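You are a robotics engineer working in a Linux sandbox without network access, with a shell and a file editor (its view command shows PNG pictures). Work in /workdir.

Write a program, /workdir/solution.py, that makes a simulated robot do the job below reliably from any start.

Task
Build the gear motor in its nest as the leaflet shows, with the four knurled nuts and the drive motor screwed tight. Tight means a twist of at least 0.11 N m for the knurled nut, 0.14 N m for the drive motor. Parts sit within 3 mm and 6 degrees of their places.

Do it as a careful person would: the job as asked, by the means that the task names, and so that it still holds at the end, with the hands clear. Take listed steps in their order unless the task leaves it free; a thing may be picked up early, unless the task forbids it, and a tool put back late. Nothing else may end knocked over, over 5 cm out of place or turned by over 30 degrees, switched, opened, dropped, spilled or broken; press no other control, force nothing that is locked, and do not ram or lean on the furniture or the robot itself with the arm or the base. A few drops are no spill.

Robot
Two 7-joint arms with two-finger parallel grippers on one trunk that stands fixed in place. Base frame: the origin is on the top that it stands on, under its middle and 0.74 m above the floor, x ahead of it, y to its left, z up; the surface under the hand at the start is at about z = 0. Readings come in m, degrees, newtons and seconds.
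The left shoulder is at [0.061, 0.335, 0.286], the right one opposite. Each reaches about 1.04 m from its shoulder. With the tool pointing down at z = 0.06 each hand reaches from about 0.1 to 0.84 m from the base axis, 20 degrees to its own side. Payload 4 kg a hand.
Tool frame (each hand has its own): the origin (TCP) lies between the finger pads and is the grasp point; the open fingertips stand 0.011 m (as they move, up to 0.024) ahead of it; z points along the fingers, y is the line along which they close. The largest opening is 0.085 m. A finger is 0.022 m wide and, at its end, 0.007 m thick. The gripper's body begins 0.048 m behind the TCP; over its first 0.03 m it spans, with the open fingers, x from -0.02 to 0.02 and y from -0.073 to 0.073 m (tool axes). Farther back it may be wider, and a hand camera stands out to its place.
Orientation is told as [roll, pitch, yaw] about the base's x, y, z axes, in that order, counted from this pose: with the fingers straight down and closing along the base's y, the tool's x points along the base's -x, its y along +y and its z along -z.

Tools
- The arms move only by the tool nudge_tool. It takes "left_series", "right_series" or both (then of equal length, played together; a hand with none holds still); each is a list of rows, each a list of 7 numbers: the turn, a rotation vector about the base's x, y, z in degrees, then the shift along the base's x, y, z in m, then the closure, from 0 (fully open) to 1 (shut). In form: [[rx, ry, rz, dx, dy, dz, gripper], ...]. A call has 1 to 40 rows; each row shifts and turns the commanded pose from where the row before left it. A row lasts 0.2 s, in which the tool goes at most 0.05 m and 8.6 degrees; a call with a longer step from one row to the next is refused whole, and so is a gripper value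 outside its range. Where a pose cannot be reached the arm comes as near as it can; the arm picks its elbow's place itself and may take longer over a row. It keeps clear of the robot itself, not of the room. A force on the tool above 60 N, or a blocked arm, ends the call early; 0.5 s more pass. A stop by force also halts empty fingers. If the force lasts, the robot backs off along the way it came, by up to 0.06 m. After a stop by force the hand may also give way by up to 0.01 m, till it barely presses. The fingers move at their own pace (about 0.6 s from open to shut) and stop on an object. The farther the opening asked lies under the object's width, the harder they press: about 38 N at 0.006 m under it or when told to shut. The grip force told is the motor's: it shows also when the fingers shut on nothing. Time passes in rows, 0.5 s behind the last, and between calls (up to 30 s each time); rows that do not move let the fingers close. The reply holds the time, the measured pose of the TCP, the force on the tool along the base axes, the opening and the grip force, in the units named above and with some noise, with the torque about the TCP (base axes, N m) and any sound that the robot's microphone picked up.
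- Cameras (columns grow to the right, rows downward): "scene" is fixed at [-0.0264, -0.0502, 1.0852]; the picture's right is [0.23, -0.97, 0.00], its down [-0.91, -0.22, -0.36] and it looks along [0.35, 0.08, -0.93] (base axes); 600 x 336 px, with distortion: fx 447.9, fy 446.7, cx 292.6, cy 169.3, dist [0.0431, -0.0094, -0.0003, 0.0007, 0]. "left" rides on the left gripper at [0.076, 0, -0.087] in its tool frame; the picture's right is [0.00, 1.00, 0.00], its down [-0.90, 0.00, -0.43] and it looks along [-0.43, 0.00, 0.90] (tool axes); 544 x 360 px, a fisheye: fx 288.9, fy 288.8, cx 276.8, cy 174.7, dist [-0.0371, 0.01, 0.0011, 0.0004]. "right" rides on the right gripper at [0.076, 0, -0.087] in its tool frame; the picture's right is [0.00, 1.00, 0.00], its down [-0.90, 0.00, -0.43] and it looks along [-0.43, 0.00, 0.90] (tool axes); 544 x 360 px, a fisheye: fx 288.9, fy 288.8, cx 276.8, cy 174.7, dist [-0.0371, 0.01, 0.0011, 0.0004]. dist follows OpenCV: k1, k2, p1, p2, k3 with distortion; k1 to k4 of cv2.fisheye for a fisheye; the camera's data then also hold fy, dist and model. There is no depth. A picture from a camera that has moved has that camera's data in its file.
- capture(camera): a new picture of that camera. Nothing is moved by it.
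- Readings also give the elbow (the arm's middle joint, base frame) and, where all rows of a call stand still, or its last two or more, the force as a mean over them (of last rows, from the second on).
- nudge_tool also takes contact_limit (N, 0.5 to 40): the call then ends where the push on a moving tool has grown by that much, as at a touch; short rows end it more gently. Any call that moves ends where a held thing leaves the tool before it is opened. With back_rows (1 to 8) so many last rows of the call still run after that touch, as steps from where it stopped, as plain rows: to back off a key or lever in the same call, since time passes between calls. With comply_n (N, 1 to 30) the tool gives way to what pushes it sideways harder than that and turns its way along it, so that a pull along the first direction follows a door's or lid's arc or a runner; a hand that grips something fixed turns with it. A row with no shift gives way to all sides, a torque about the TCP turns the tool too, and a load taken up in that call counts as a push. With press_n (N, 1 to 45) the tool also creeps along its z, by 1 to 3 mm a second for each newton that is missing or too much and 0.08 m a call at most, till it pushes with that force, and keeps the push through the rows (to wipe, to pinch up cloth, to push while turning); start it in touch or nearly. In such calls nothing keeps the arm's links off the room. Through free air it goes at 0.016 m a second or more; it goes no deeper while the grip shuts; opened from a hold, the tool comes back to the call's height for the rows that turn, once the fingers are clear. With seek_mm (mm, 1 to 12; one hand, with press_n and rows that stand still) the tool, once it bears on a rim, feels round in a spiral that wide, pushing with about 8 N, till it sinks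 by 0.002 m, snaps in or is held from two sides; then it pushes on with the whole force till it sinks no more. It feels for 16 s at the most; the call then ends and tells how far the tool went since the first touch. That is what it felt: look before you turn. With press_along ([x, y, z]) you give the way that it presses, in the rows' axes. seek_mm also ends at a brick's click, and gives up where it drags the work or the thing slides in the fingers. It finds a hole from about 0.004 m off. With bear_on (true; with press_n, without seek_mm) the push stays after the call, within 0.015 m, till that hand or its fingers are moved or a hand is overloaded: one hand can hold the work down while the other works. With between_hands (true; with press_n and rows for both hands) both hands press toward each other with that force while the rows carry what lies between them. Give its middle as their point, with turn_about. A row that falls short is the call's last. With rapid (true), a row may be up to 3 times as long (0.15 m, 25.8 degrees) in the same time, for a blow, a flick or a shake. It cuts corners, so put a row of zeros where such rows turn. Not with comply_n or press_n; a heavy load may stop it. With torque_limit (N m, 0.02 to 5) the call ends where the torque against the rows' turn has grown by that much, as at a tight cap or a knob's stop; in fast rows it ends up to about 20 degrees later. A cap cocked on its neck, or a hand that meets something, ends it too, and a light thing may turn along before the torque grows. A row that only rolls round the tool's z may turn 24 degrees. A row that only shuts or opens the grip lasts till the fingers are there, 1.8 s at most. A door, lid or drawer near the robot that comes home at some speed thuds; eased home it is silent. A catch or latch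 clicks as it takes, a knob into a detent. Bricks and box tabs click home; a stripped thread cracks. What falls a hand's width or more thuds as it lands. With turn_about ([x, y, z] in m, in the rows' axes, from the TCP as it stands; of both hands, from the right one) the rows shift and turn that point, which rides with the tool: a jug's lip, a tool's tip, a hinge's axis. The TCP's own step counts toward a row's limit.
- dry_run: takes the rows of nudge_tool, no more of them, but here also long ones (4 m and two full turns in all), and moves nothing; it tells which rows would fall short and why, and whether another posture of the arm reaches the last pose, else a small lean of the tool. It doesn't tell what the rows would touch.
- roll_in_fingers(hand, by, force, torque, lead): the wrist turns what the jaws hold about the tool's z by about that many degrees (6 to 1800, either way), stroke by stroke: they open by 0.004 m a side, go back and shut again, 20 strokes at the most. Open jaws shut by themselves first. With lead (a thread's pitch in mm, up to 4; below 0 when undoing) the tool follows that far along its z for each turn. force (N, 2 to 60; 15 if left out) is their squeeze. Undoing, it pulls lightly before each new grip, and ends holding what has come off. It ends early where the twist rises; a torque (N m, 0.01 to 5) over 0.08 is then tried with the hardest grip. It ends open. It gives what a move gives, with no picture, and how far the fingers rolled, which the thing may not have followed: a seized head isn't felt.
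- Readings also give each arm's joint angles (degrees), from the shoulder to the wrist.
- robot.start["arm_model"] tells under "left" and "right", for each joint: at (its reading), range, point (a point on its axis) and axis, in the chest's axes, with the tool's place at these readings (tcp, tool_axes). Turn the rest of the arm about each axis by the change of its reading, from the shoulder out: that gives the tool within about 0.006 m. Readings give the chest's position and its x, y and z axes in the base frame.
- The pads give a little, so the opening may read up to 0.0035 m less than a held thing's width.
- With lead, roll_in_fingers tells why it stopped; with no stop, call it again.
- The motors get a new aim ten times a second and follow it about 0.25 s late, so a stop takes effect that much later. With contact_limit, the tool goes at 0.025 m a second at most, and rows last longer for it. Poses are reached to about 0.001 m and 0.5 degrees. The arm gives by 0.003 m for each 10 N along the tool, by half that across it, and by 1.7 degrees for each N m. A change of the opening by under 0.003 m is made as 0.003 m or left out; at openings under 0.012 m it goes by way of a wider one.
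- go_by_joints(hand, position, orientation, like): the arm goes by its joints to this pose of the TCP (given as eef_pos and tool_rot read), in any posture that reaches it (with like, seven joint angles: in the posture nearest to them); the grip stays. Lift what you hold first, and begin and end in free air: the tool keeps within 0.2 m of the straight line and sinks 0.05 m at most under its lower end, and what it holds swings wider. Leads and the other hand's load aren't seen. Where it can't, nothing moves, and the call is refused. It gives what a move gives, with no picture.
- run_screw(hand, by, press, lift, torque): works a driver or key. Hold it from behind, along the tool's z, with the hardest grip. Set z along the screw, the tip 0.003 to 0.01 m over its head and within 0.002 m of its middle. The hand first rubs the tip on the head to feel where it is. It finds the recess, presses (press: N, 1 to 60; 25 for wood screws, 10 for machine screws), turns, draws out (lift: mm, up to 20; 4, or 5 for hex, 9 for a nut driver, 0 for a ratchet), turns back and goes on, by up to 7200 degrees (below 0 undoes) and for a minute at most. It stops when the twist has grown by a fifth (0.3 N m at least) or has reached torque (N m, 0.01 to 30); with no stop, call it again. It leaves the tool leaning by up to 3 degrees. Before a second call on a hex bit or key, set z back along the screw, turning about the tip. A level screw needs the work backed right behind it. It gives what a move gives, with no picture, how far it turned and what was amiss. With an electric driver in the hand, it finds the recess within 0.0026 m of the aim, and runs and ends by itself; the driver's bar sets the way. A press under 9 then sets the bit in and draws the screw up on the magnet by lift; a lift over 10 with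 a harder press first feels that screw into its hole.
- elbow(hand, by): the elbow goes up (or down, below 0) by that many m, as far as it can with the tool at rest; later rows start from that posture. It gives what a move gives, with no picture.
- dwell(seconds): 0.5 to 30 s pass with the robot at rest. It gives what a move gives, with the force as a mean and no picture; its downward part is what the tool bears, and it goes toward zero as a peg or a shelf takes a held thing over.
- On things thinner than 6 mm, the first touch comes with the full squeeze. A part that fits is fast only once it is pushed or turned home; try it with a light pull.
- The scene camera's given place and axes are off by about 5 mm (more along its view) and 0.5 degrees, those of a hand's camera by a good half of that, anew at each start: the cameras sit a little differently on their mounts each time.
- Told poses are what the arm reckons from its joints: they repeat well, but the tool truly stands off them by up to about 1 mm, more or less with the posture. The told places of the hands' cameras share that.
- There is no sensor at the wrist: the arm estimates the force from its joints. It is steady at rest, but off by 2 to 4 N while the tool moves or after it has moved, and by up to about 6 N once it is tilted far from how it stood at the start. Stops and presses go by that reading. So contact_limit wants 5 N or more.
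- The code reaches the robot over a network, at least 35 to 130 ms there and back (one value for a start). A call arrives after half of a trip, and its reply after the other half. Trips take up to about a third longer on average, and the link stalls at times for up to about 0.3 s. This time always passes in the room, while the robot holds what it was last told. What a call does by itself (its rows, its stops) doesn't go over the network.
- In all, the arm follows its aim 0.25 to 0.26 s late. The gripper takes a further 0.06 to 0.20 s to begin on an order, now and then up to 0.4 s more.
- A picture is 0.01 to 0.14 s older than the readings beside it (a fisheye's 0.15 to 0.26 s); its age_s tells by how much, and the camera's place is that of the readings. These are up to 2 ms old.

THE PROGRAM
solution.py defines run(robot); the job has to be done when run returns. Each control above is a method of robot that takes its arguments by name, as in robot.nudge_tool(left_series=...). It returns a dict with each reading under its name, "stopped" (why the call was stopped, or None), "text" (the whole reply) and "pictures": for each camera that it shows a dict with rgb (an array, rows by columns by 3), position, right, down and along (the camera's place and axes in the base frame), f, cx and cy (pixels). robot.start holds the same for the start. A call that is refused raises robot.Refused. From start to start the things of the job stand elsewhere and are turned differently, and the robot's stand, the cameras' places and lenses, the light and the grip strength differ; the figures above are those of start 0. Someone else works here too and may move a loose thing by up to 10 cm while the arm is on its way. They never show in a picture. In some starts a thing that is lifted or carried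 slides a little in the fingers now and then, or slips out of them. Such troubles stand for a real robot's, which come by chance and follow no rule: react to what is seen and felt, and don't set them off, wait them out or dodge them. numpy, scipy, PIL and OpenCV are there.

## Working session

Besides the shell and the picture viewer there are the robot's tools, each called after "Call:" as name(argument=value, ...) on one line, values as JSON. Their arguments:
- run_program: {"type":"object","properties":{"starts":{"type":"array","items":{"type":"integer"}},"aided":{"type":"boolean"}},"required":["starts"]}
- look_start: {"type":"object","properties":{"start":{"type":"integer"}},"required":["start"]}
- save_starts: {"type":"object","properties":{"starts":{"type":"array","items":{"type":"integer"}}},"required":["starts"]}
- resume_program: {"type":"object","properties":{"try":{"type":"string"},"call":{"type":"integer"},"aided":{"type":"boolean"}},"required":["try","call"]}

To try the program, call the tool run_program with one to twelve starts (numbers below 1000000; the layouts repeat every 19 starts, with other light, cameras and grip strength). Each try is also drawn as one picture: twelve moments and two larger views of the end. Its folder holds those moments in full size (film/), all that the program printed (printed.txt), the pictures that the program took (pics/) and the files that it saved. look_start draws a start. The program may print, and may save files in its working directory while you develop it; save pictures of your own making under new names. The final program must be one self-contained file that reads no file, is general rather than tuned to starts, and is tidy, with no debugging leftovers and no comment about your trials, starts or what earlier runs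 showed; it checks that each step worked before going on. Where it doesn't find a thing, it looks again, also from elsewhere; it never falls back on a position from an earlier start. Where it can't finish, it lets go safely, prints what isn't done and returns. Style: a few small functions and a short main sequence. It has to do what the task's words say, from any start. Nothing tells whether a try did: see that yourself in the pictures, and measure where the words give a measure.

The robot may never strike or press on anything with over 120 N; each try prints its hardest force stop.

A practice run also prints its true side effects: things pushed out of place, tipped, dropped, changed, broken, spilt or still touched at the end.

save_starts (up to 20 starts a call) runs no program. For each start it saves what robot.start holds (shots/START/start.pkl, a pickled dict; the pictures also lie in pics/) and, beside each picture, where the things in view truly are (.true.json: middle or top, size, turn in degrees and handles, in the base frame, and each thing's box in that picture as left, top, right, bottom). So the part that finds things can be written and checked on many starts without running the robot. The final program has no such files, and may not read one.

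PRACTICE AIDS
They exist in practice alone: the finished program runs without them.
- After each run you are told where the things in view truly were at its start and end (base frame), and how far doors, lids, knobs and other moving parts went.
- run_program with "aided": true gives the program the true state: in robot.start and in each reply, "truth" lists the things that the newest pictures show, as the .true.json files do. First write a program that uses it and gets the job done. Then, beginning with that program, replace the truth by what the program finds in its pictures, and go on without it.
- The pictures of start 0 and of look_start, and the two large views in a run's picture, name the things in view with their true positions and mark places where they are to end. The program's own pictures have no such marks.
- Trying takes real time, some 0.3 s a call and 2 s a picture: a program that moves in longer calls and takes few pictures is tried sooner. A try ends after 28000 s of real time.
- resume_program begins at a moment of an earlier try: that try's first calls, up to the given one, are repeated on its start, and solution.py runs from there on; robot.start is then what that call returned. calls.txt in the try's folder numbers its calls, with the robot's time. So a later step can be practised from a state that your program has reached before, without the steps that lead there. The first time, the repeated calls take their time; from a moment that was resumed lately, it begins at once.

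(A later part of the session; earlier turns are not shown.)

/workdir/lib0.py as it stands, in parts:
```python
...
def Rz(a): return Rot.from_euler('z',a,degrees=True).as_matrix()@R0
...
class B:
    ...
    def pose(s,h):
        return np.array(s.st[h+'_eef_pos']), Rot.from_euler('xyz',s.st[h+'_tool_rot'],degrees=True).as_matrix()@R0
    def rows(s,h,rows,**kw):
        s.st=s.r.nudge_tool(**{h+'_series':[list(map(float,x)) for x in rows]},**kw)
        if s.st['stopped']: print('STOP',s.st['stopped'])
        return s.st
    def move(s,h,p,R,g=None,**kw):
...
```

View /workdir/v/a.png

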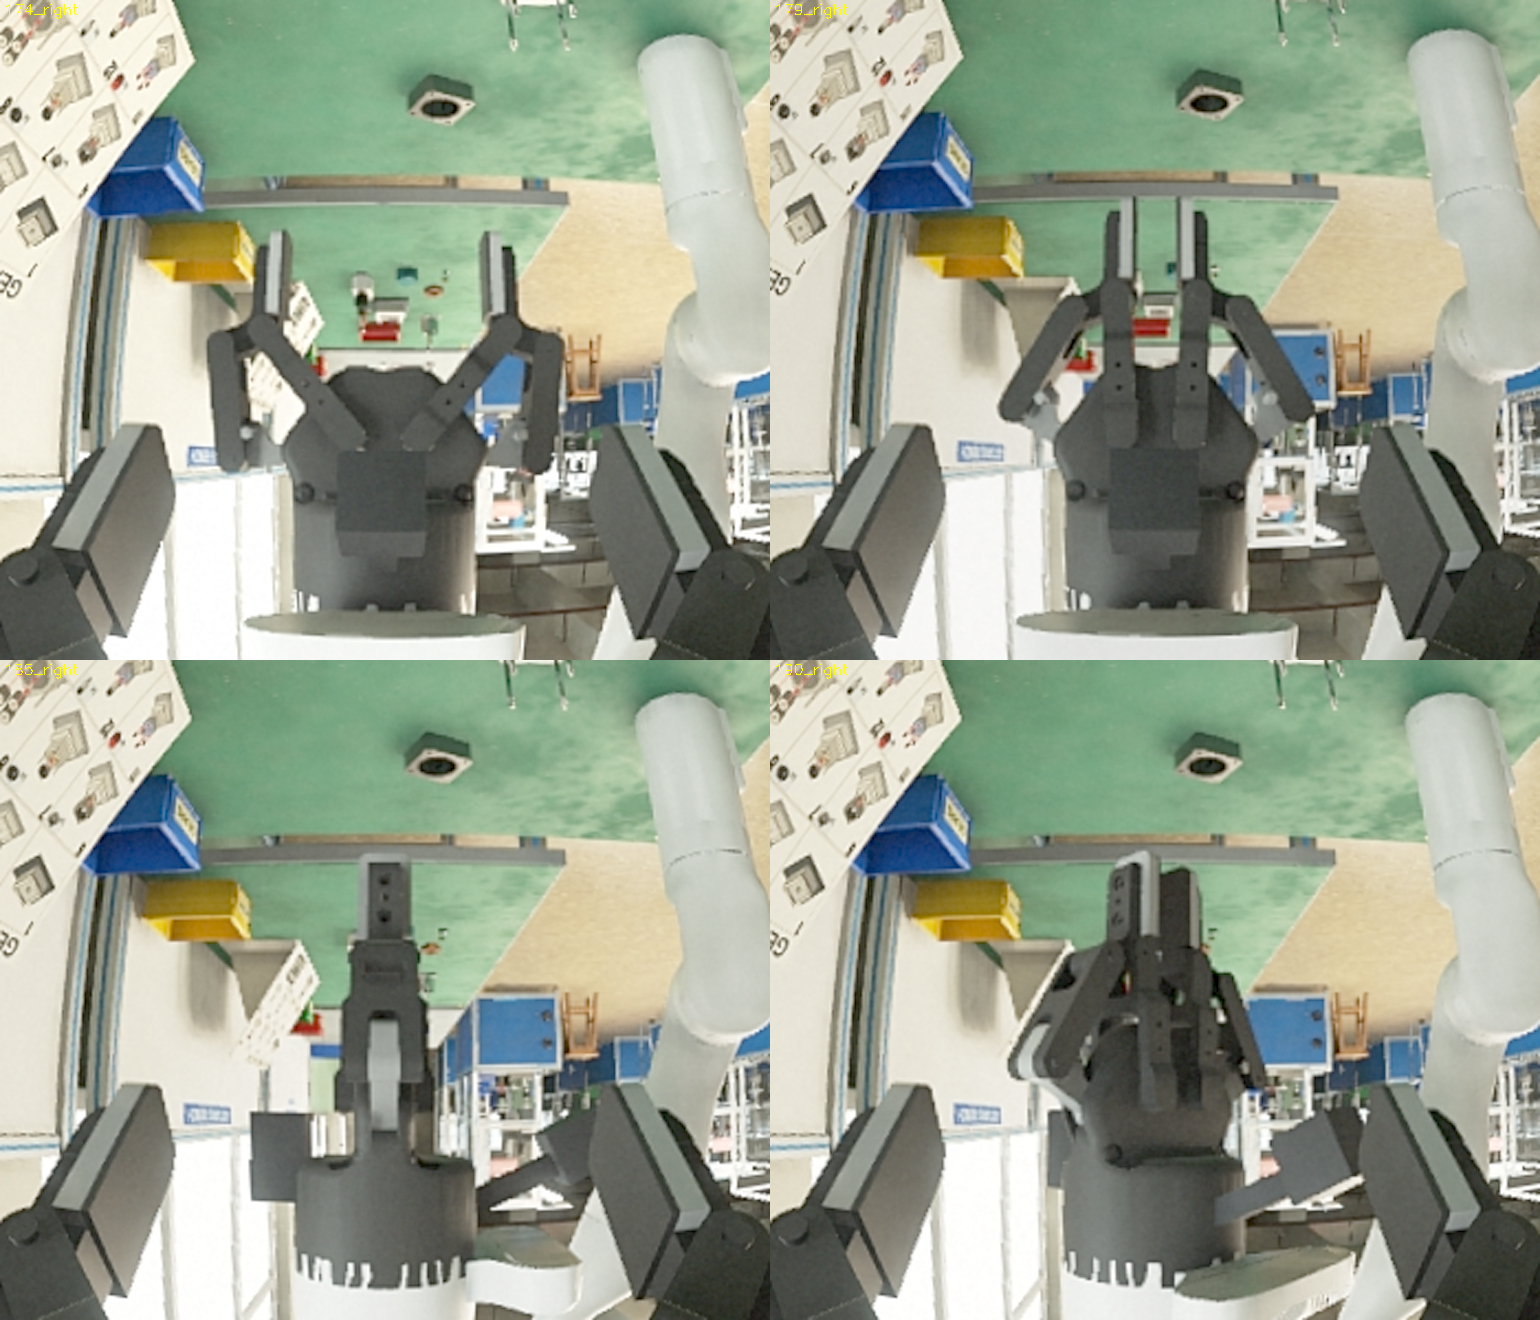

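View /workdir/v/b.png

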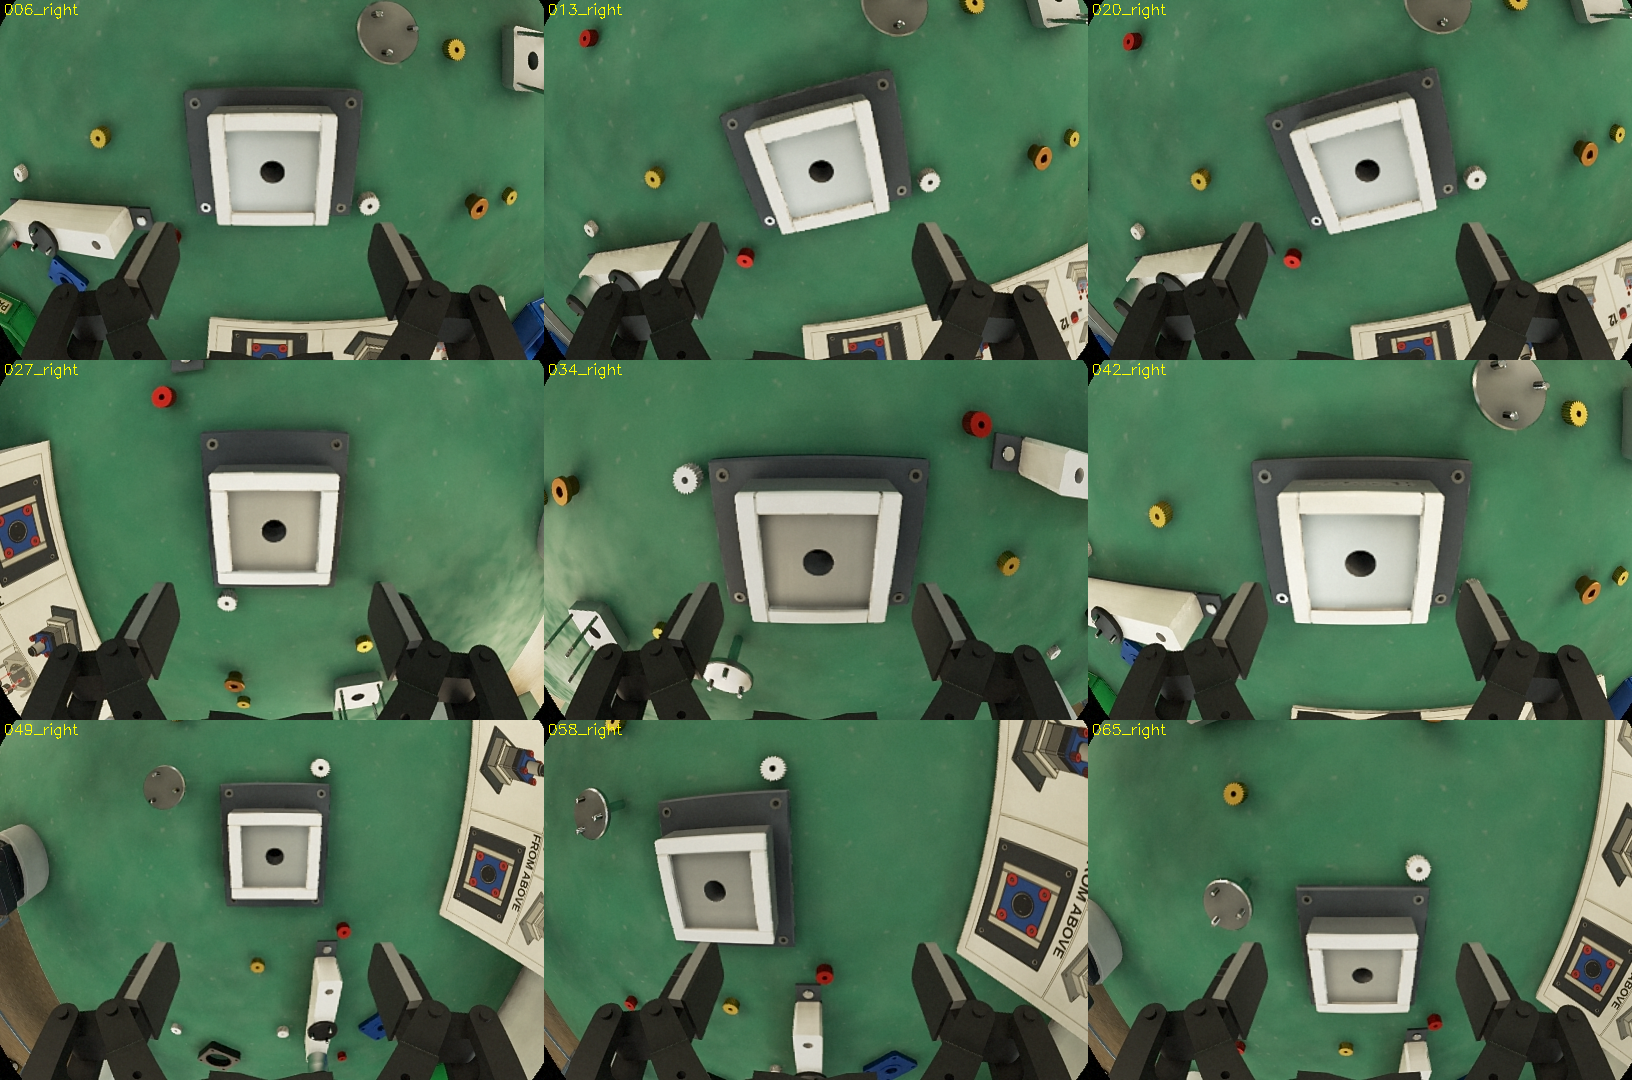

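```bash
cd /workdir; cat > vis0.py <<'E'
import numpy as np, cv2, pickle
from scipy.spatial.transform import Rotation as Rot
from scipy.optimize import least_squares
from scipy.ndimage import map_coordinates
R0=np.diag([-1.,1,-1])
a=np.radians(25.5)
MR=np.array([[0,1,0],[-np.cos(a),0,-np.sin(a)],[-np.sin(a),0,np.cos(a)]]).T
MP=np.array([0.0762,0,-0.0866])
def tool(e):
    h=e['h'];s=e['st']
    return np.array(s[h+'_eef_pos']),Rot.from_euler('xyz',s[h+'_tool_rot'],degrees=True).as_matrix()@R0
def cam(e,m,mode):
    p,R=tool(e); pic=e['pic']
    C=Rot.from_matrix(np.stack([pic['right'],pic['down'],pic['along']],1)).as_matrix()
    if mode in(1,2): R=C@MR.T
    o=pic['position'] if mode==1 else p+R@MP
    return o+R@m[:3]*1e-3, R@Rot.from_rotvec(m[3:6],degrees=True).as_matrix()@MR
def proj(pic,c,P):
    Q=(P-c[0])@c[1]
    r=np.hypot(Q[...,0],Q[...,1]); th=np.arctan2(r,Q[...,2]); k=pic['dist']; t2=th*th
    s=th*(1+t2*(k[0]+t2*(k[1]+t2*(k[2]+t2*k[3]))))/np.maximum(r,1e-9)
    return np.stack([pic['f']*s*Q[...,0]+pic['cx'],pic['fy']*s*Q[...,1]+pic['cy']],-1)
def circ(r,z,n=32,c=(0,0)):
    t=np.arange(n)*2*np.pi/n
    return np.stack([c[0]+r*np.cos(t),c[1]+r*np.sin(t),0*t+z],1),np.stack([np.cos(t),np.sin(t),0*t],1)
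def sq(a,z,n=12,b=None,f=0.8):
    b=b or a
    u=np.linspace(-f,f,n);P=[];N=[]
    for s in(1,-1):
        P+=[np.stack([0*u+s*a,u*b,0*u+z],1),np.stack([u*a,0*u+s*b,0*u+z],1)]
        N+=[np.tile([s,0,0],(n,1)),np.tile([0,s,0],(n,1))]
    return np.vstack(P),np.vstack(N).astype(float)
def cat(*L): return np.vstack([l[0] for l in L]),np.vstack([l[1] for l in L])
def place(m,x,y,z,yaw):
    R=Rot.from_euler('z',yaw,degrees=True).as_matrix()
    return m[0]@R.T+[x,y,z],m[1]@R.T
def search(pic,c,P,N,reach):
    uv=proj(pic,c,P); T=np.cross(N,[0,0,1.])
    t=proj(pic,c,P+T*1e-4)-uv; t/=np.linalg.norm(t,axis=1)[:,None]; n=t[:,::-1]*[1,-1]
    n*=np.sign(((proj(pic,c,P+N*1e-4)-uv)*n).sum(1))[:,None]
    s=np.arange(-reach-1,reach+1.01,0.25)
    if 'sm' not in pic: pic['sm']=cv2.GaussianBlur(pic['rgb'].astype(np.float32),(0,0),0.8)
    pr=0
    for o in(-1,0,1):
        q=(uv[:,None]+s[None,:,None]*n[:,None]+o*t[:,None]).astype(np.float32)
        pr=pr+cv2.remap(pic['sm'],q[...,0],q[...,1],cv2.INTER_CUBIC,borderMode=cv2.BORDER_REPLICATE)/3
    g=np.linalg.norm(pr[:,4:]-pr[:,:-4],axis=2); s=s[2:-2]
    i=g[:,2:-2].argmax(1)+2; k=np.arange(len(P))
    a,b,d=g[k,i-2],g[k,i],g[k,i+2]
    off=s[i]+np.clip(0.25*(a-d)/np.minimum(a-2*b+d,-1e-6),-.5,.5)
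    w=(b>=a)&(b>=d)&(b>5)
    return uv+off[:,None]*n,n,w*np.minimum(b/25,1)
E
cat > fit1.py <<'E'
from vis0 import *
L=pickle.load(open('runs/005_start0/log.pkl','rb'))
def model(g): return place(cat(sq(g[4]*1e-3,0),sq(g[5]*1e-3,0),circ(g[6]*1e-3,-g[7]*1e-3,48)),*(g[:3]*1e-3),g[3])
for h in ('right','left'):
  E=[e for e in L if e['h']==h and e['tag'][0] in 'nd']
  for mode in (0,1,2):
    x=np.array([340,0,38,0,39,29,7,4,0,0,0,0,0,0.])
    for reach in (9,6,4,2,2):
        P,N=model(x)
        M=[search(e['pic'],cam(e,x[8:],mode),P,N,reach) for e in E]
        def res(x):
            P,N=model(x)
            return np.concatenate([((proj(e['pic'],cam(e,x[8:],mode),P)-q)*n).sum(1)*w for e,(q,n,w) in zip(E,M)]+[x[8:11]/3])
        r=least_squares(res,x,loss='soft_l1',f_scale=0.3); x=r.x
    print(h,mode,np.round(x,2),np.median(abs(r.fun)),np.sqrt(np.mean(r.fun**2)))
    # per view nest position
    out=[]
    for e,(q,n,w) in zip(E,M):
        def rs(y):
            g=x.copy();g[[0,1,3]]=y
            return ((proj(e['pic'],cam(e,x[8:],mode),model(g)[0])-q)*n).sum(1)*w
        out.append(least_squares(rs,x[[0,1,3]],loss='soft_l1',f_scale=0.3).x-x[[0,1,3]])
    print('   per-view sd',np.round(np.std(out,0),3))
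    if mode==2: print(np.round(out,2).T)
    if mode==2:
        ims=[]
        for e in E[::5]:
            im=cv2.resize(e['pic']['rgb'][:,:,::-1],None,fx=3,fy=3,interpolation=cv2.INTER_CUBIC)
            for u in proj(e['pic'],cam(e,x[8:],mode),model(x)[0]): cv2.circle(im,tuple(int(round((v*3+1)*8)) for v in u),8,(0,0,255),-1,cv2.LINE_AA,3)
            ims.append(im[330:780,600:1050])
        cv2.imwrite(f'v/{h}.png',np.hstack(ims))
cv2.imwrite('v/a.png',np.vstack([cv2.imread('v/right.png'),cv2.imread('v/left.png')]))
E
python3 fit1.py
```

```text
right 0 [ 3.3988e+02 -1.0000e-01  2.9380e+01  5.0000e-02  3.9020e+01  2.8550e+01
  7.8900e+00  3.5600e+00 -1.8000e-01  1.3700e+00  7.5300e+00 -9.0000e-02
  3.7000e-01 -1.6000e-01] 0.2396218803858104 0.46434835003698943
   per-view sd [0.146 0.143 0.073]
right 1 [ 3.4032e+02 -3.1000e-01  3.6780e+01 -6.0000e-02  3.9030e+01  2.8550e+01
  7.9000e+00  3.6200e+00 -1.4000e-01  1.4200e+00  3.7000e-01 -9.0000e-02
  2.8000e-01 -0.0000e+00] 0.24050645507397383 0.4617431812323465
   per-view sd [0.085 0.16  0.062]
right 2 [ 3.3991e+02 -6.0000e-02  2.8580e+01  5.0000e-02  3.9020e+01  2.8550e+01
  7.8900e+00  3.5600e+00 -1.8000e-01  1.6000e+00  8.3700e+00 -4.0000e-02
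  3.5000e-01 -1.0000e-01] 0.2354847330514266 0.4621767233347915
   per-view sd [0.115 0.152 0.061]
[[ 0.01  0.16  0.08  0.14  0.16  0.05 -0.    0.05 -0.02  0.05 -0.21 -0.18
  -0.03 -0.2   0.04  0.01 -0.07 -0.15]
 [-0.01  0.05 -0.03  0.03 -0.01 -0.19  0.03  0.11 -0.15 -0.23 -0.13  0.07
   0.39  0.23  0.24  0.08  0.04 -0.08]
 [-0.08 -0.03 -0.03  0.02 -0.03 -0.02 -0.03  0.13 -0.04  0.01 -0.02 -0.09
   0.04 -0.12  0.04  0.1  -0.08 -0.05]]
left 0 [ 3.4042e+02  5.1000e-01  4.0590e+01  1.3000e-01  3.9200e+01  2.8390e+01
  7.5800e+00  3.6700e+00 -1.8400e+00  1.8500e+00 -1.8700e+00  1.0000e-02
  4.3000e-01 -8.0000e-02] 0.22215106506034246 0.42495801892887886
   per-view sd [0.109 0.119 0.076]
left 1 [ 3.4172e+02  7.6000e-01  3.7840e+01  1.2000e-01  3.9170e+01  2.8360e+01
  7.5700e+00  3.6300e+00 -1.9600e+00  1.8100e+00  8.8000e-01 -2.0000e-02
  4.0000e-01 -1.0000e-02] 0.23617160476100646 0.4346341819355595
   per-view sd [0.111 0.114 0.082]
left 2 [ 3.4043e+02  5.3000e-01  3.9390e+01  1.2000e-01  3.9200e+01  2.8390e+01
  7.5800e+00  3.6700e+00 -1.8100e+00  1.8800e+00 -6.2000e-01 -1.0000e-02
  4.0000e-01 -1.0000e-02] 0.22195035658985557 0.4187927660300346
   per-view sd [0.108 0.113 0.076]
[[ 0.03  0.05 -0.16  0.    0.15  0.01 -0.01  0.08 -0.12 -0.07 -0.09  0.21
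   0.06  0.21 -0.15 -0.06  0.04 -0.07]
 [-0.21 -0.15  0.07  0.08 -0.03  0.04  0.07 -0.18  0.08  0.12  0.01  0.03
   0.03  0.12  0.   -0.12  0.07 -0.25]
 [ 0.01  0.02  0.07 -0.    0.08 -0.11  0.01  0.02 -0.23  0.1   0.05 -0.01
  -0.03 -0.08 -0.03  0.08 -0.04  0.02]]
```

View /workdir/v/a.png

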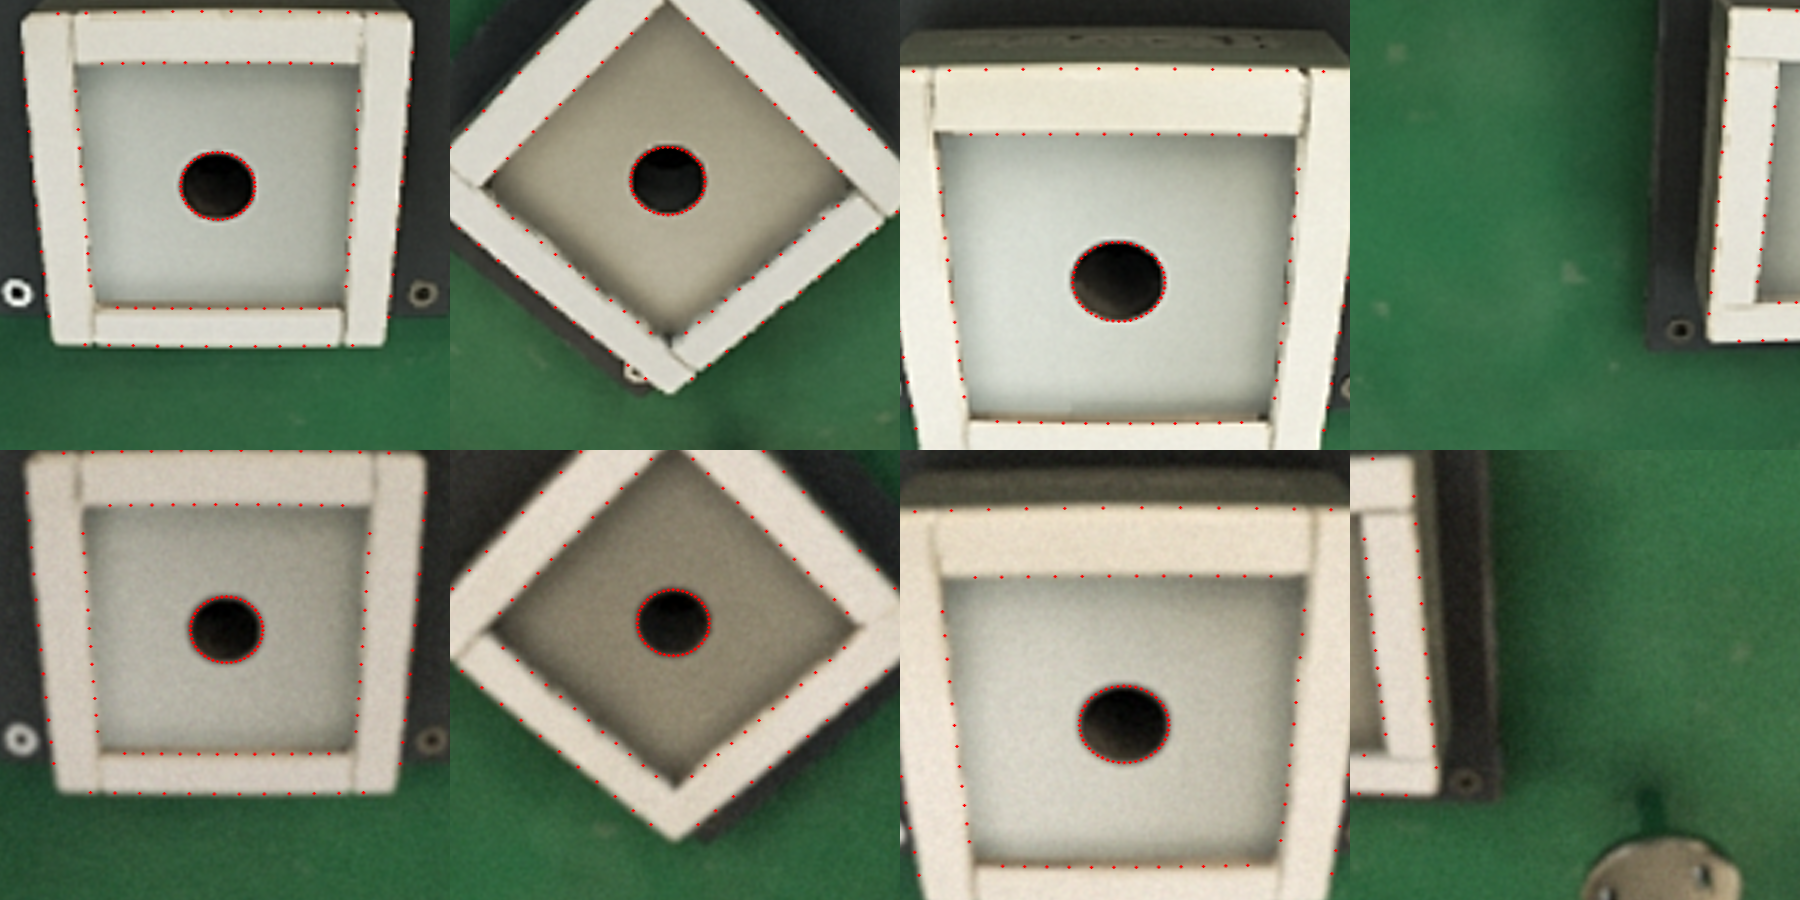

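```bash
cd /workdir; cat > fit2.py <<'E'
from vis0 import *
import json,glob
np.set_printoptions(suppress=True,linewidth=150)
MM={'right':np.array([-.14,1.42,.37,-.09,.28,0]),'left':np.array([-1.96,1.81,.88+0.7,-.02,.4,-.01])}
def load(n):
    f=glob.glob(f'runs/004_start0/pics/{n:03d}_*.png')[0]; h=f.split('_')[-1][:-4]
    p=json.load(open(f[:-3]+'json')); p={k:np.array(v) if isinstance(v,list) else v for k,v in p.items()}; p['rgb']=cv2.imread(f)[:,:,::-1].copy()
    e=dict(h=h,pic=p,st={h+'_eef_pos':[0,0,0],h+'_tool_rot':[0,0,0]})
    return p,cam(e,MM[h],1)
tiles=[]
def fit(name,ns,model,x,reaches=(5,3,2,2)):
    V=[load(n) for n in ns]; x=np.array(x,float); x0=x.copy()
    mk=lambda x: place(model(x[4:]*1e-3),*(x[:3]*1e-3),x[3])
    for reach in reaches:
        P,N=mk(x); M=[search(p,c,P,N,reach) for p,c in V]
        r=least_squares(lambda x:np.concatenate([((proj(p,c,mk(x)[0])-q)*n).sum(1)*w for (p,c),(q,n,w) in zip(V,M)]+[(x-x0)*0.01]),x,loss='soft_l1',f_scale=0.3); x=r.x
    print(name,np.round(x,2))
    for p,c in V[:2]:
        uv=proj(p,c,mk(x)[0]); m=uv.mean(0).round().astype(int); s=int(max(np.ptp(uv,axis=0))*0.5+12)
        k=150/s; A=np.array([[k,0,150-k*m[0]],[0,k,150-k*m[1]]])
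        im=cv2.warpAffine(p['rgb'][:,:,::-1],A,(300,300),flags=cv2.INTER_CUBIC); im=(255*(im/255.)**0.7).astype(np.uint8)
        for u in uv: cv2.circle(im,tuple(int(round(v*8)) for v in A@[*u,1]),6,(0,0,255),-1,cv2.LINE_AA,3)
        tiles.append(im)
def four(r,d,z): return cat(*[circ(r,z,12,(a*d,b*d)) for a in(1,-1) for b in (1,-1)])
def three(r,d,z): return cat(*[circ(r,z,12,(d*np.cos(a),d*np.sin(a))) for a in np.radians([0,120,240])])
fit('flange',[35,39],lambda g:cat(sq(g[0],0),circ(g[1],0)),[240,224,14,7,28,7])
fit('grey',[54,59],lambda g:cat(sq(g[0],0),circ(g[1],0),four(g[2],g[3],0)),[305,426,23,-25,28,22,2.3,22])
fit('black',[109,113],lambda g:cat(sq(g[0],0),circ(g[1],0),four(g[2],g[3],0)),[247,-348,16,-36,28,22,2.3,22])
fit('plate',[98,103,87],lambda g:cat(sq(g[0],0),circ(g[1],g[4]),four(g[2],g[3],0),circ(g[5],g[4])),[505,-270,9,-43,28,8,2.3,22,2,14])
fit('bush',[44,49],lambda g:cat(circ(g[0],0),circ(g[1],0)),[384,192,18,0,11,4])
fit('brass',[44,49],lambda g:cat(circ(g[0],0),circ(g[1],0)),[378,245,10,0,7.5,2])
fit('white',[130,134],lambda g:cat(circ(g[0],0),circ(g[1],0)),[353,-272,10,0,7.5,2])
fit('nut',[119,124],lambda g:cat(circ(g[0],0),circ(g[1],0)),[415,-90,14,0,7.3,2])
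fit('oc',[64,69],lambda g:cat(circ(g[0],0)),[249,65,44,0,19])
fit('bc',[76,81,92,130],lambda g:cat(circ(g[0],0),three(g[1],g[2],g[3])),[400,-215,53,58,19,1.7,13.3,8])
fit('motor',[87,92,130,134],lambda g:cat(circ(g[0],0)),[400,-280,90,0,14],(8,5,3,2,2))
fit('rackhole',[119,124,76,81],lambda g:cat(circ(g[0],0)),[400,-150,48,0,4.5],(8,5,3,2,2))
cv2.imwrite('v/a.png',np.vstack([np.hstack(tiles[i:i+6]) for i in range(0,24,6)]))
E
python3 fit2.py
```

```text
flange [241.87 224.82  15.76   7.05  28.44   8.03]
grey [306.57 426.38  22.49 -24.77  28.5   21.72   2.2   22.26]
black [ 247.63 -348.29   16.38  -36.06   28.2    21.77    2.43   22.13]
plate [ 504.93 -269.84    9.14  -43.12   28.09    8.42    2.53   22.13    1.63   15.  ]
bush [386.85 191.77  15.08  -1.38  23.68   4.89]
brass [379.87 246.34  10.33 -11.39   8.47   1.93]
white [ 352.83 -272.26   10.28   -0.07    8.11    1.98]
nut [415.35 -90.1   14.37  -0.2    7.41   2.02]
oc [248.22  24.48  55.31   3.04  29.  ]
bc [ 400.03 -215.09   50.31   58.45   19.57    1.76   13.04   10.4 ]
motor [ 397.74 -281.1    89.98    0.44   49.7 ]
rackhole [ 400.23 -147.33   46.68   -0.25    4.59]
```

View /workdir/v/a.png

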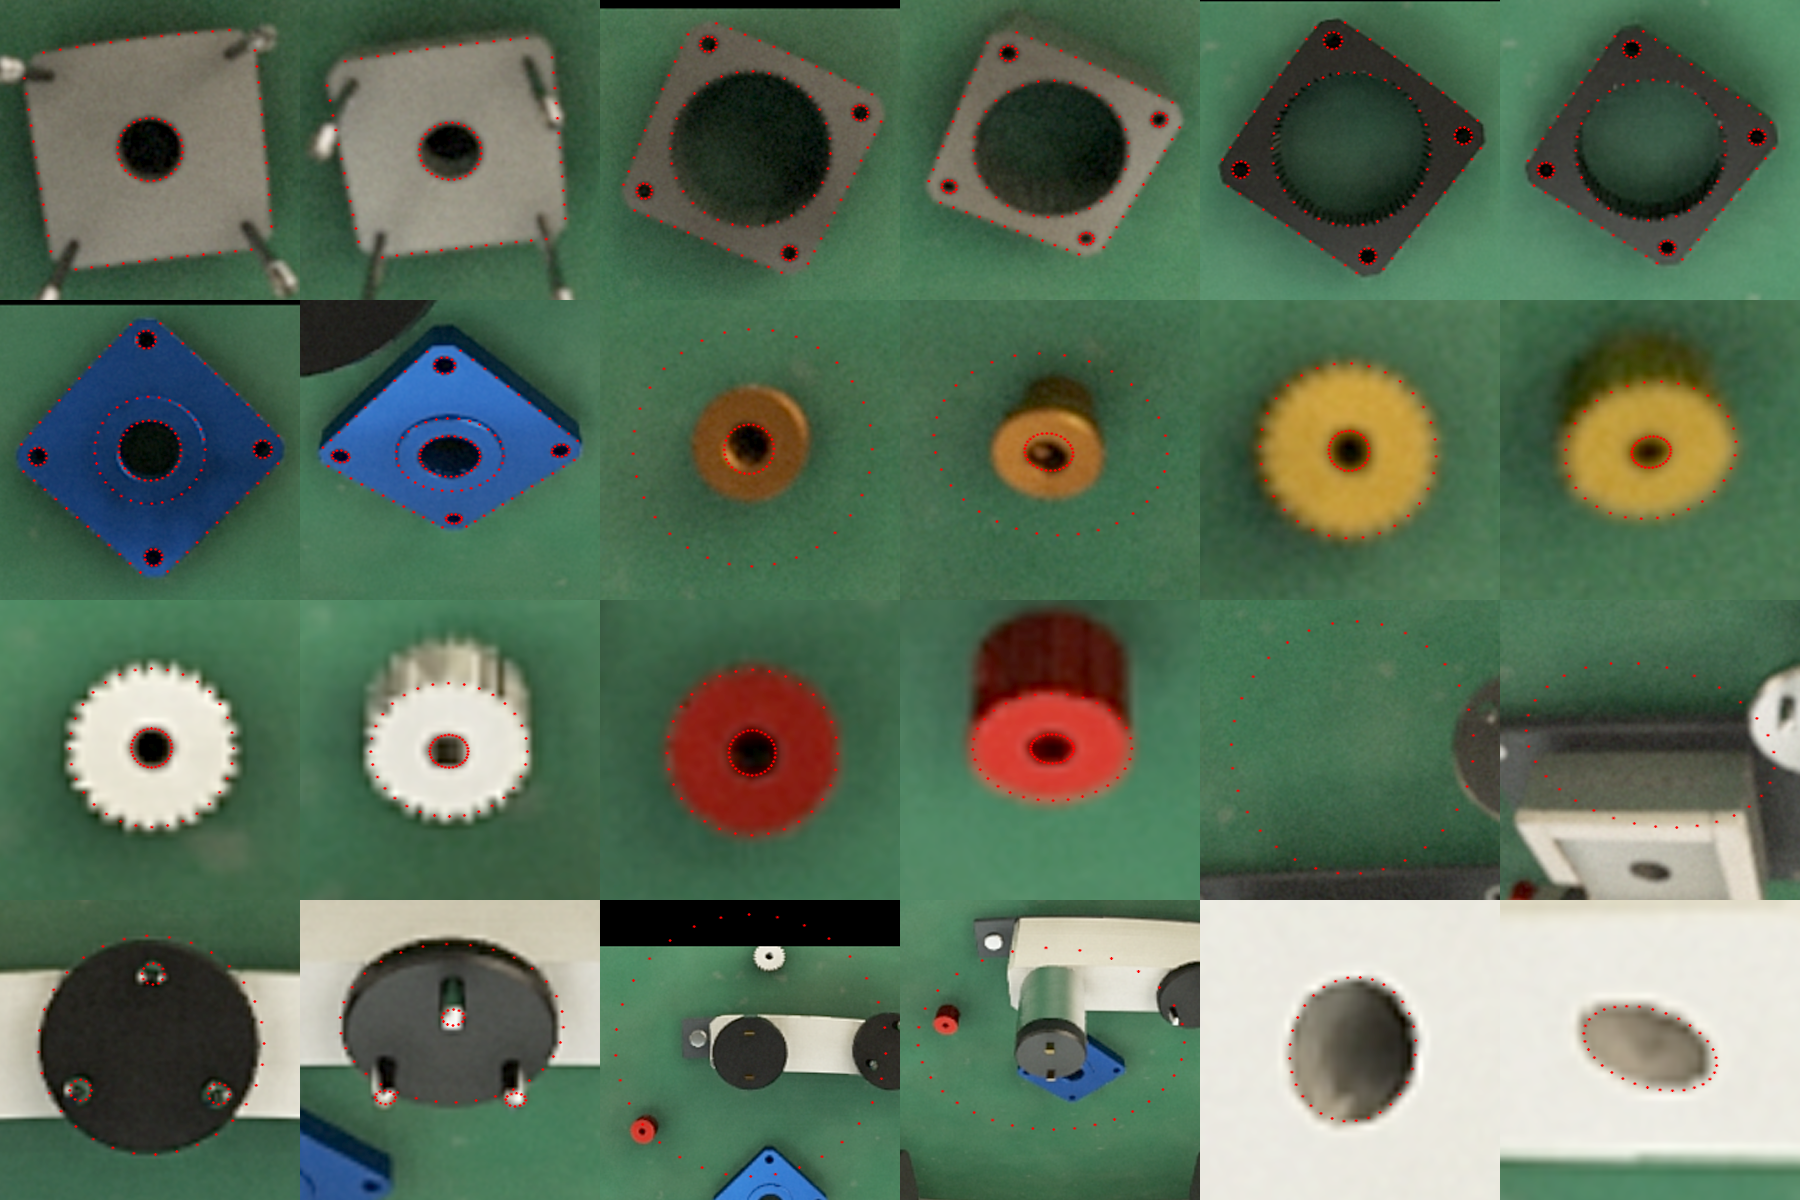

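```bash
cd /workdir; cat lib0.py > solution.py; cat >> solution.py <<'E'
def run(robot):
    b=B(robot); h='right'
    np.set_printoptions(suppress=True,precision=2,linewidth=150)
    N=np.array([0.34,0.0,0.035])
    b.move('left',[0.35,0.4,0.25],b.pose('left')[1])
    b.st=robot.go_by_joints(hand=h,position=[0.34,0,0.25],orientation=[0,0,180],like=[50,30,0,100,0,50,-50]); print(b.st['t'],b.st[h+'_joint angles'],b.st[h+'_eef_pos'],b.st[h+'_tool_rot'])
    T=N+[0.033,0,0.05]
    def rep(t): print(t,b.st['t'],(b.pose(h)[0]-T)*1000,b.st[h+'_tool_rot'],b.st[h+'_ft_force'],b.st[h+'_width'])
    b.move(h,T,Rz(180),0.9); rep('move')
    for i in range(2): b.st=robot.dwell(seconds=1); rep('dwell')
    for i in range(2): b.rows(h,[[0]*6+[0.9]]); rep('zero')
    for i in range(4): b.move(h,T,Rz(180)); rep('corr')
    for i in range(8): b.rows(h,[[0,0,0,0.0002,0,0,0.9]]); rep('+0.2x')
    for i in range(4): b.rows(h,[[0,0,0,0,0.0002,0,0.9]]); rep('+0.2y')
    b.move(h,T,Rz(180)); rep('back')
    for i in range(5): b.rows(h,[[0,0,0,0,0,-0.003,0.9]]); rep('-3z')
    for i in range(2):
        b.rows(h,[[0,0,0,0,0,-0.002,0.9]]*10,contact_limit=6); rep('touch')
        b.st=robot.dwell(seconds=1); rep('dwell')
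        for i in range(3): b.rows(h,[[0,0,0,0,0,-0.001,0.9]]); rep('-1z')
        for i in range(6): b.rows(h,[[0,0,0,0,0,0.001,0.9]]); rep('+1z')
        b.rows(h,[[0,0,0,0,0,0.004,0.9]]); rep('up')
    b.rows(h,[[0,0,0,0,0,0,0.9]]*8,press_n=8); rep('press'); print(b.st['text'][-300:])
    b.rows(h,[[0,0,0,0,0,0.01,0.9]]*4); rep('up')
    b.move(h,T+[0,0,0.1],Rz(90));print(b.st[h+'_joint angles']); b.st=robot.elbow(hand=h,by=0.2); rep('elbow');print(b.st[h+'_joint angles'])
E
```

```text
(no output)
```

Call:
run_program(starts=[0])

```text
start 0: the program ran to its end; ended at 63 s after 57 calls; force stops 0; side effects: none; picture: runs/006_start0/film.png
truly, at the start (base frame, m): output flange middle [0.24, 0.224, 0.036], turned -173.0 degrees; bronze bush middle [0.384, 0.192, 0.009], turned 31.0 degrees; output carrier middle [0.249, 0.065, 0.027], turned -43.0 degrees; black carrier middle [0.4, -0.215, 0.049], turned -92.0 degrees; brass planet gear middle [0.378, 0.245, 0.005], turned 144.0 degrees; brass planet gear middle [0.32, -0.141, 0.005], turned 169.0 degrees; brass planet gear middle [0.25, 0.136, 0.005], turned -12.0 degrees; white planet gear middle [0.38, 0.078, 0.005], turned -46.0 degrees; white planet gear middle [0.353, -0.272, 0.005], turned 84.0 degrees; white planet gear middle [0.188, -0.28, 0.005], turned -100.0 degrees; grey ring gear middle [0.305, 0.426, 0.012], turned -25.0 degrees; black ring gear middle [0.247, -0.348, 0.008], turned -36.0 degrees; motor plate middle [0.505, -0.27, 0.006], turned -43.0 degrees; knurled nut middle [0.36, -0.456, 0.007], turned -91.0 degrees; knurled nut middle [0.415, -0.09, 0.007], turned -4.0 degrees; knurled nut middle [0.182, -0.158, 0.007], turned -150.0 degrees
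truly, at the end (base frame, m): output flange middle [0.24, 0.224, 0.036], turned -173.0 degrees; bronze bush middle [0.384, 0.192, 0.009], turned 31.0 degrees; output carrier middle [0.249, 0.065, 0.027], turned -43.0 degrees; black carrier middle [0.4, -0.215, 0.049], turned -92.0 degrees; brass planet gear middle [0.378, 0.245, 0.005], turned 144.0 degrees; brass planet gear middle [0.32, -0.141, 0.005], turned 169.0 degrees; brass planet gear middle [0.25, 0.136, 0.005], turned -12.0 degrees; white planet gear middle [0.38, 0.078, 0.005], turned -46.0 degrees; white planet gear middle [0.353, -0.272, 0.005], turned 84.0 degrees; white planet gear middle [0.188, -0.28, 0.005], turned -100.0 degrees; grey ring gear middle [0.305, 0.426, 0.012], turned -25.0 degrees; black ring gear middle [0.247, -0.348, 0.008], turned -36.0 degrees; motor plate middle [0.505, -0.27, 0.006], turned -43.0 degrees; knurled nut middle [0.36, -0.456, 0.007], turned -91.0 degrees; knurled nut middle [0.415, -0.09, 0.007], turned -4.0 degrees; knurled nut middle [0.182, -0.158, 0.007], turned -150.0 degrees
   0.4 -23.9] [0.1, -0.3, 179.8] [1.0, 0.2, 0.4] 0.0092
dwell 37.1 [  0.4   0.4 -23.9] [0.0, -0.3, 179.8] [1.1, 0.4, 0.0] 0.0092
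-1z 37.9 [  0.4   0.5 -23.9] [0.0, -0.2, 179.8] [0.7, -0.2, 2.4] 0.0092
-1z 38.7 [  0.4   0.5 -23.9] [0.0, -0.2, 179.8] [0.1, -0.7, 4.3] 0.0092
-1z 39.4 [  0.4   0.5 -23.9] [0.0, -0.2, 179.8] [-0.2, -1.2, 6.4] 0.0092
+1z 40.2 [  0.4   0.5 -23.9] [0.0, -0.2, 179.8] [0.1, -0.8, 4.3] 0.0092
+1z 41.0 [  0.4   0.5 -23.9] [0.0, -0.2, 179.8] [0.5, -0.3, 2.5] 0.0092
+1z 41.8 [  0.3   0.4 -23.9] [0.0, -0.3, 179.8] [1.0, 0.1, 0.3] 0.0088
+1z 42.5 [  0.4   0.5 -22.9] [0.0, -0.3, 179.8] [1.2, -0.1, -0.5] 0.0092
+1z 43.3 [  0.3   0.6 -21.8] [0.0, -0.2, 179.8] [1.0, -0.2, -0.7] 0.0092
+1z 44.1 [  0.7   0.7 -20.8] [0.0, -0.3, 179.8] [0.9, -0.3, -0.7] 0.0092
up 44.8 [  0.2   0.4 -16.8] [0.0, -0.2, 179.8] [1.0, -0.2, -1.2] 0.0092
STOP stopped in row 6 (right hand): the force on the tool changed by as much as was asked; the commanded pose now lies on the row's line, as far along as the tool got
touch 46.6 [  0.3   0.4 -23.8] [0.1, -0.3, 179.8] [-0.3, -0.8, 0.4] 0.0088
dwell 48.1 [  0.4   0.5 -23.8] [0.0, -0.3, 179.8] [0.0, -0.7, 0.2] 0.0092
-1z 48.9 [  0.4   0.5 -23.8] [0.0, -0.2, 179.8] [-0.5, -1.0, 2.4] 0.0092
-1z 49.7 [  0.4   0.5 -23.8] [0.0, -0.2, 179.8] [-0.9, -1.5, 4.5] 0.0092
-1z 50.5 [  0.4   0.5 -23.8] [0.0, -0.2, 179.8] [-1.4, -2.1, 6.6] 0.0092
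+1z 51.2 [  0.4   0.5 -23.8] [0.0, -0.2, 179.8] [-1.0, -1.7, 4.7] 0.0092
+1z 52.0 [  0.4   0.5 -23.8] [0.0, -0.2, 179.8] [-0.5, -1.2, 2.5] 0.0092
+1z 52.8 [  0.4   0.5 -23.8] [0.0, -0.3, 179.8] [-0.2, -0.7, 0.5] 0.0088
+1z 53.5 [  0.3   0.6 -23. ] [0.0, -0.3, 179.8] [0.0, -0.6, -0.2] 0.0092
+1z 54.3 [  0.6   0.4 -21.9] [0.0, -0.2, 179.8] [0.3, -0.5, 0.0] 0.0092
+1z 55.1 [  0.5   0.6 -20.8] [0.0, -0.3, 179.8] [0.2, -0.7, -0.1] 0.0092
up 55.9 [  0.3   0.3 -16.7] [0.0, -0.2, 179.8] [1.0, 0.5, -0.2] 0.0092
press 58.0 [  0.3   0.2 -24. ] [0.0, -0.2, 179.8] [0.5, -1.0, 7.3] 0.0092
right_finger_force: 0.0
right_joint angles: [46.4, 38.2, 0.2, 103.2, -0.4, 38.7, -46.2]
right_elbow: [0.2432, -0.145, 0.6159]
right joints allow a turn about the tool's z of: [180.0, -280.0]
chest position: [-0.0, 0.0002, 0.2859]
chest axes: [[1.0, 0.0, 0.0001], [0.0, 1.0, 0.0], [-0.0001, 0.0, 1.0]]
up 59.4 [-0.1 -0.  13.2] [0.0, -0.2, 179.8] [0.5, -1.1, -0.8] 0.0092
[63.2, 27.9, 25.2, 96.0, -13.8, 59.4, -123.1]
elbow 63.2 [ 0.5  0.2 98.9] [0.3, -0.1, 90.3] [0.7, 0.6, 2.3] 0.0092
[63.2, 27.9, 25.2, 96.0, -13.8, 59.3, -123.2]
```

```bash
cd /workdir; head -42 runs/006_start0/printed.txt
```

```text
8.8 [49.4, 19.9, -0.1, 93.0, 0.0, 67.2, -49.4] [0.3398, 0.0, 0.2497] [0.0, 0.0, -180.0]
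move 10.4 [ 0.2 -0.6  0.7] [0.0, -0.2, -179.9] [0.4, 0.9, 0.8] 0.0092
dwell 11.9 [ 0.3 -0.1  0.7] [0.0, -0.1, -179.9] [0.5, 0.9, 0.7] 0.0092
dwell 13.5 [ 0.3 -0.1  0.6] [0.0, -0.1, -179.9] [0.5, 1.0, 0.7] 0.0092
zero 14.3 [ 0.3 -0.1  0.6] [0.0, -0.1, -179.9] [0.5, 1.1, 0.5] 0.0092
zero 15.0 [ 0.3 -0.1  0.6] [0.0, -0.1, -179.9] [0.5, 0.8, 0.6] 0.0092
corr 15.8 [ 0.1  0.4 -0.5] [0.0, -0.1, -179.9] [0.4, 0.5, 0.8] 0.0092
corr 16.6 [-0.2  0.2  1.2] [-0.1, 0.4, 179.7] [0.5, 0.3, 0.6] 0.0092
corr 18.1 [-0.5 -0.3 -0.9] [0.0, -0.3, -179.7] [0.8, 0.4, 0.3] 0.0092
corr 19.6 [ 0.5 -0.6  0. ] [-0.1, 0.2, 179.8] [0.4, 0.2, -0.3] 0.0092
+0.2x 20.4 [ 0.4 -0.5  0.1] [-0.1, 0.2, 179.8] [0.3, 0.4, -0.2] 0.0092
+0.2x 21.1 [ 0.4 -0.6  0. ] [-0.1, 0.2, 179.8] [0.2, 0.2, -0.3] 0.0092
+0.2x 21.9 [ 0.4 -0.5  0. ] [-0.1, 0.2, 179.8] [0.2, 0.5, -0.3] 0.0092
+0.2x 22.7 [ 1.3 -0.2 -0.2] [-0.1, 0.2, 179.8] [0.3, 0.3, -0.5] 0.0092
+0.2x 23.5 [ 1.3 -0.1 -0.2] [-0.1, 0.2, 179.8] [0.2, 0.3, -0.3] 0.0092
+0.2x 24.2 [ 1.3 -0.1 -0.1] [-0.1, 0.2, 179.8] [0.4, 0.3, -0.5] 0.0092
+0.2x 25.0 [ 1.2 -0.1 -0.1] [-0.1, 0.2, 179.8] [0.3, 0.3, -0.4] 0.0092
+0.2x 25.8 [ 1.3 -0.1 -0.1] [-0.1, 0.2, 179.8] [0.3, 0.2, -0.5] 0.0092
+0.2y 26.5 [ 1.3 -0.1 -0.1] [-0.1, 0.2, 179.8] [0.4, 0.3, -0.5] 0.0092
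+0.2y 27.3 [ 1.8  0.  -0.3] [-0.1, 0.2, 179.8] [0.3, 0.6, 0.1] 0.0092
+0.2y 28.1 [1.7 0.2 0.1] [-0.1, 0.2, 179.8] [0.3, 0.6, 0.0] 0.0092
+0.2y 28.9 [1.7 0.1 0. ] [-0.1, 0.2, 179.8] [0.2, 0.7, 0.0] 0.0092
back 29.6 [ 0.6 -0.1 -0.1] [0.1, -0.3, 179.8] [0.0, 0.9, 0.1] 0.0092
-3z 30.4 [ 0.6 -0.1 -2.8] [0.0, -0.3, 179.8] [0.1, 1.0, 0.1] 0.0092
-3z 31.2 [ 0.3 -0.2 -6.4] [0.0, -0.3, 179.8] [0.2, 1.1, 0.0] 0.0092
-3z 31.9 [ 0.6 -0.1 -9.2] [0.0, -0.3, 179.8] [0.4, 0.9, -0.6] 0.0092
-3z 32.7 [  0.1  -0.1 -12.3] [0.1, -0.3, 179.8] [0.2, 1.2, -0.7] 0.0092
-3z 33.5 [  0.3   0.3 -15.1] [0.0, -0.3, 179.8] [0.6, 0.8, -0.4] 0.0092
STOP stopped in row 7 (right hand): the force on the tool changed by as much as was asked; the commanded pose now lies on the row's line, as far along as the tool got
touch 35.5 [  0.4   0.4 -23.9] [0.1, -0.3, 179.8] [1.0, 0.2, 0.4] 0.0092
dwell 37.1 [  0.4   0.4 -23.9] [0.0, -0.3, 179.8] [1.1, 0.4, 0.0] 0.0092
-1z 37.9 [  0.4   0.5 -23.9] [0.0, -0.2, 179.8] [0.7, -0.2, 2.4] 0.0092
-1z 38.7 [  0.4   0.5 -23.9] [0.0, -0.2, 179.8] [0.1, -0.7, 4.3] 0.0092
-1z 39.4 [  0.4   0.5 -23.9] [0.0, -0.2, 179.8] [-0.2, -1.2, 6.4] 0.0092
+1z 40.2 [  0.4   0.5 -23.9] [0.0, -0.2, 179.8] [0.1, -0.8, 4.3] 0.0092
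+1z 41.0 [  0.4   0.5 -23.9] [0.0, -0.2, 179.8] [0.5, -0.3, 2.5] 0.0092
+1z 41.8 [  0.3   0.4 -23.9] [0.0, -0.3, 179.8] [1.0, 0.1, 0.3] 0.0088
+1z 42.5 [  0.4   0.5 -22.9] [0.0, -0.3, 179.8] [1.2, -0.1, -0.5] 0.0092
+1z 43.3 [  0.3   0.6 -21.8] [0.0, -0.2, 179.8] [1.0, -0.2, -0.7] 0.0092
+1z 44.1 [  0.7   0.7 -20.8] [0.0, -0.3, 179.8] [0.9, -0.3, -0.7] 0.0092
up 44.8 [  0.2   0.4 -16.8] [0.0, -0.2, 179.8] [1.0, -0.2, -1.2] 0.0092
STOP stopped in row 6 (right hand): the force on the tool changed by as much as was asked; the commanded pose now lies on the row's line, as far along as the tool got
```

```bash
cd /workdir; cat lib0.py > solution.py; cat >> solution.py <<'E'
def run(robot):
    b=B(robot); h='right'
    np.set_printoptions(suppress=True,precision=2,linewidth=150)
    rng=np.random.default_rng(0)
    b.move('left',[0.35,0.4,0.25],b.pose('left')[1])
    b.st=robot.go_by_joints(hand=h,position=[0.34,0,0.2],orientation=[0,0,180],like=[50,30,0,100,0,50,-50])
    cmd=[np.array([0.34,0,0.2]),Rz(180)]
    def seg(p,R,n):
        rv=Rot.from_matrix(R@cmd[1].T).as_rotvec(degrees=True); d=p-cmd[0]; cmd[:]=[p,R]
        return [[*(rv/n),*(d/n),0.9]]*n
    out=[]
    for k in range(8):
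        T=np.array([0.34,0,0.12])+rng.uniform(-.03,.03,3); R=Rz(rng.uniform(170,280))
        b.rows(h,seg(T+[0,0,0.08]+rng.uniform(-.05,.05,3),Rz(220),8)+seg(T+[0,0,0.03],R,8))
        off=np.zeros(3); ro=np.zeros(3); s=''
        for it in range(4):
            Rc=Rot.from_rotvec(ro,degrees=True).as_matrix()@R
            if k%2==0: b.rows(h,seg(T+off+[0,0,0.02],Rc,2)+seg(T+off,Rc,4))
            else: b.rows(h,seg(T+off+[0.004,0.004,0.02],Rot.from_euler('z',2,degrees=True).as_matrix()@Rc,2)+seg(T+off+[0,0,0.01],Rc,2)+seg(T+off,Rc,2))
            p,Rm=b.pose(h); e=p-T; er=Rot.from_matrix(Rm@R.T).as_rotvec(degrees=True)
            s+=f'{e*1000}{np.round(er,1)} '
            off-=e; ro-=er
        b.rows(h,seg(cmd[0]-[0,0,0.004],cmd[1],4)); p,Rm=b.pose(h)
        print(k,s,'|',(p-T)*1000,np.round(Rot.from_matrix(Rm@R.T).as_rotvec(degrees=True),1))
E
```

```text
(no output)
```

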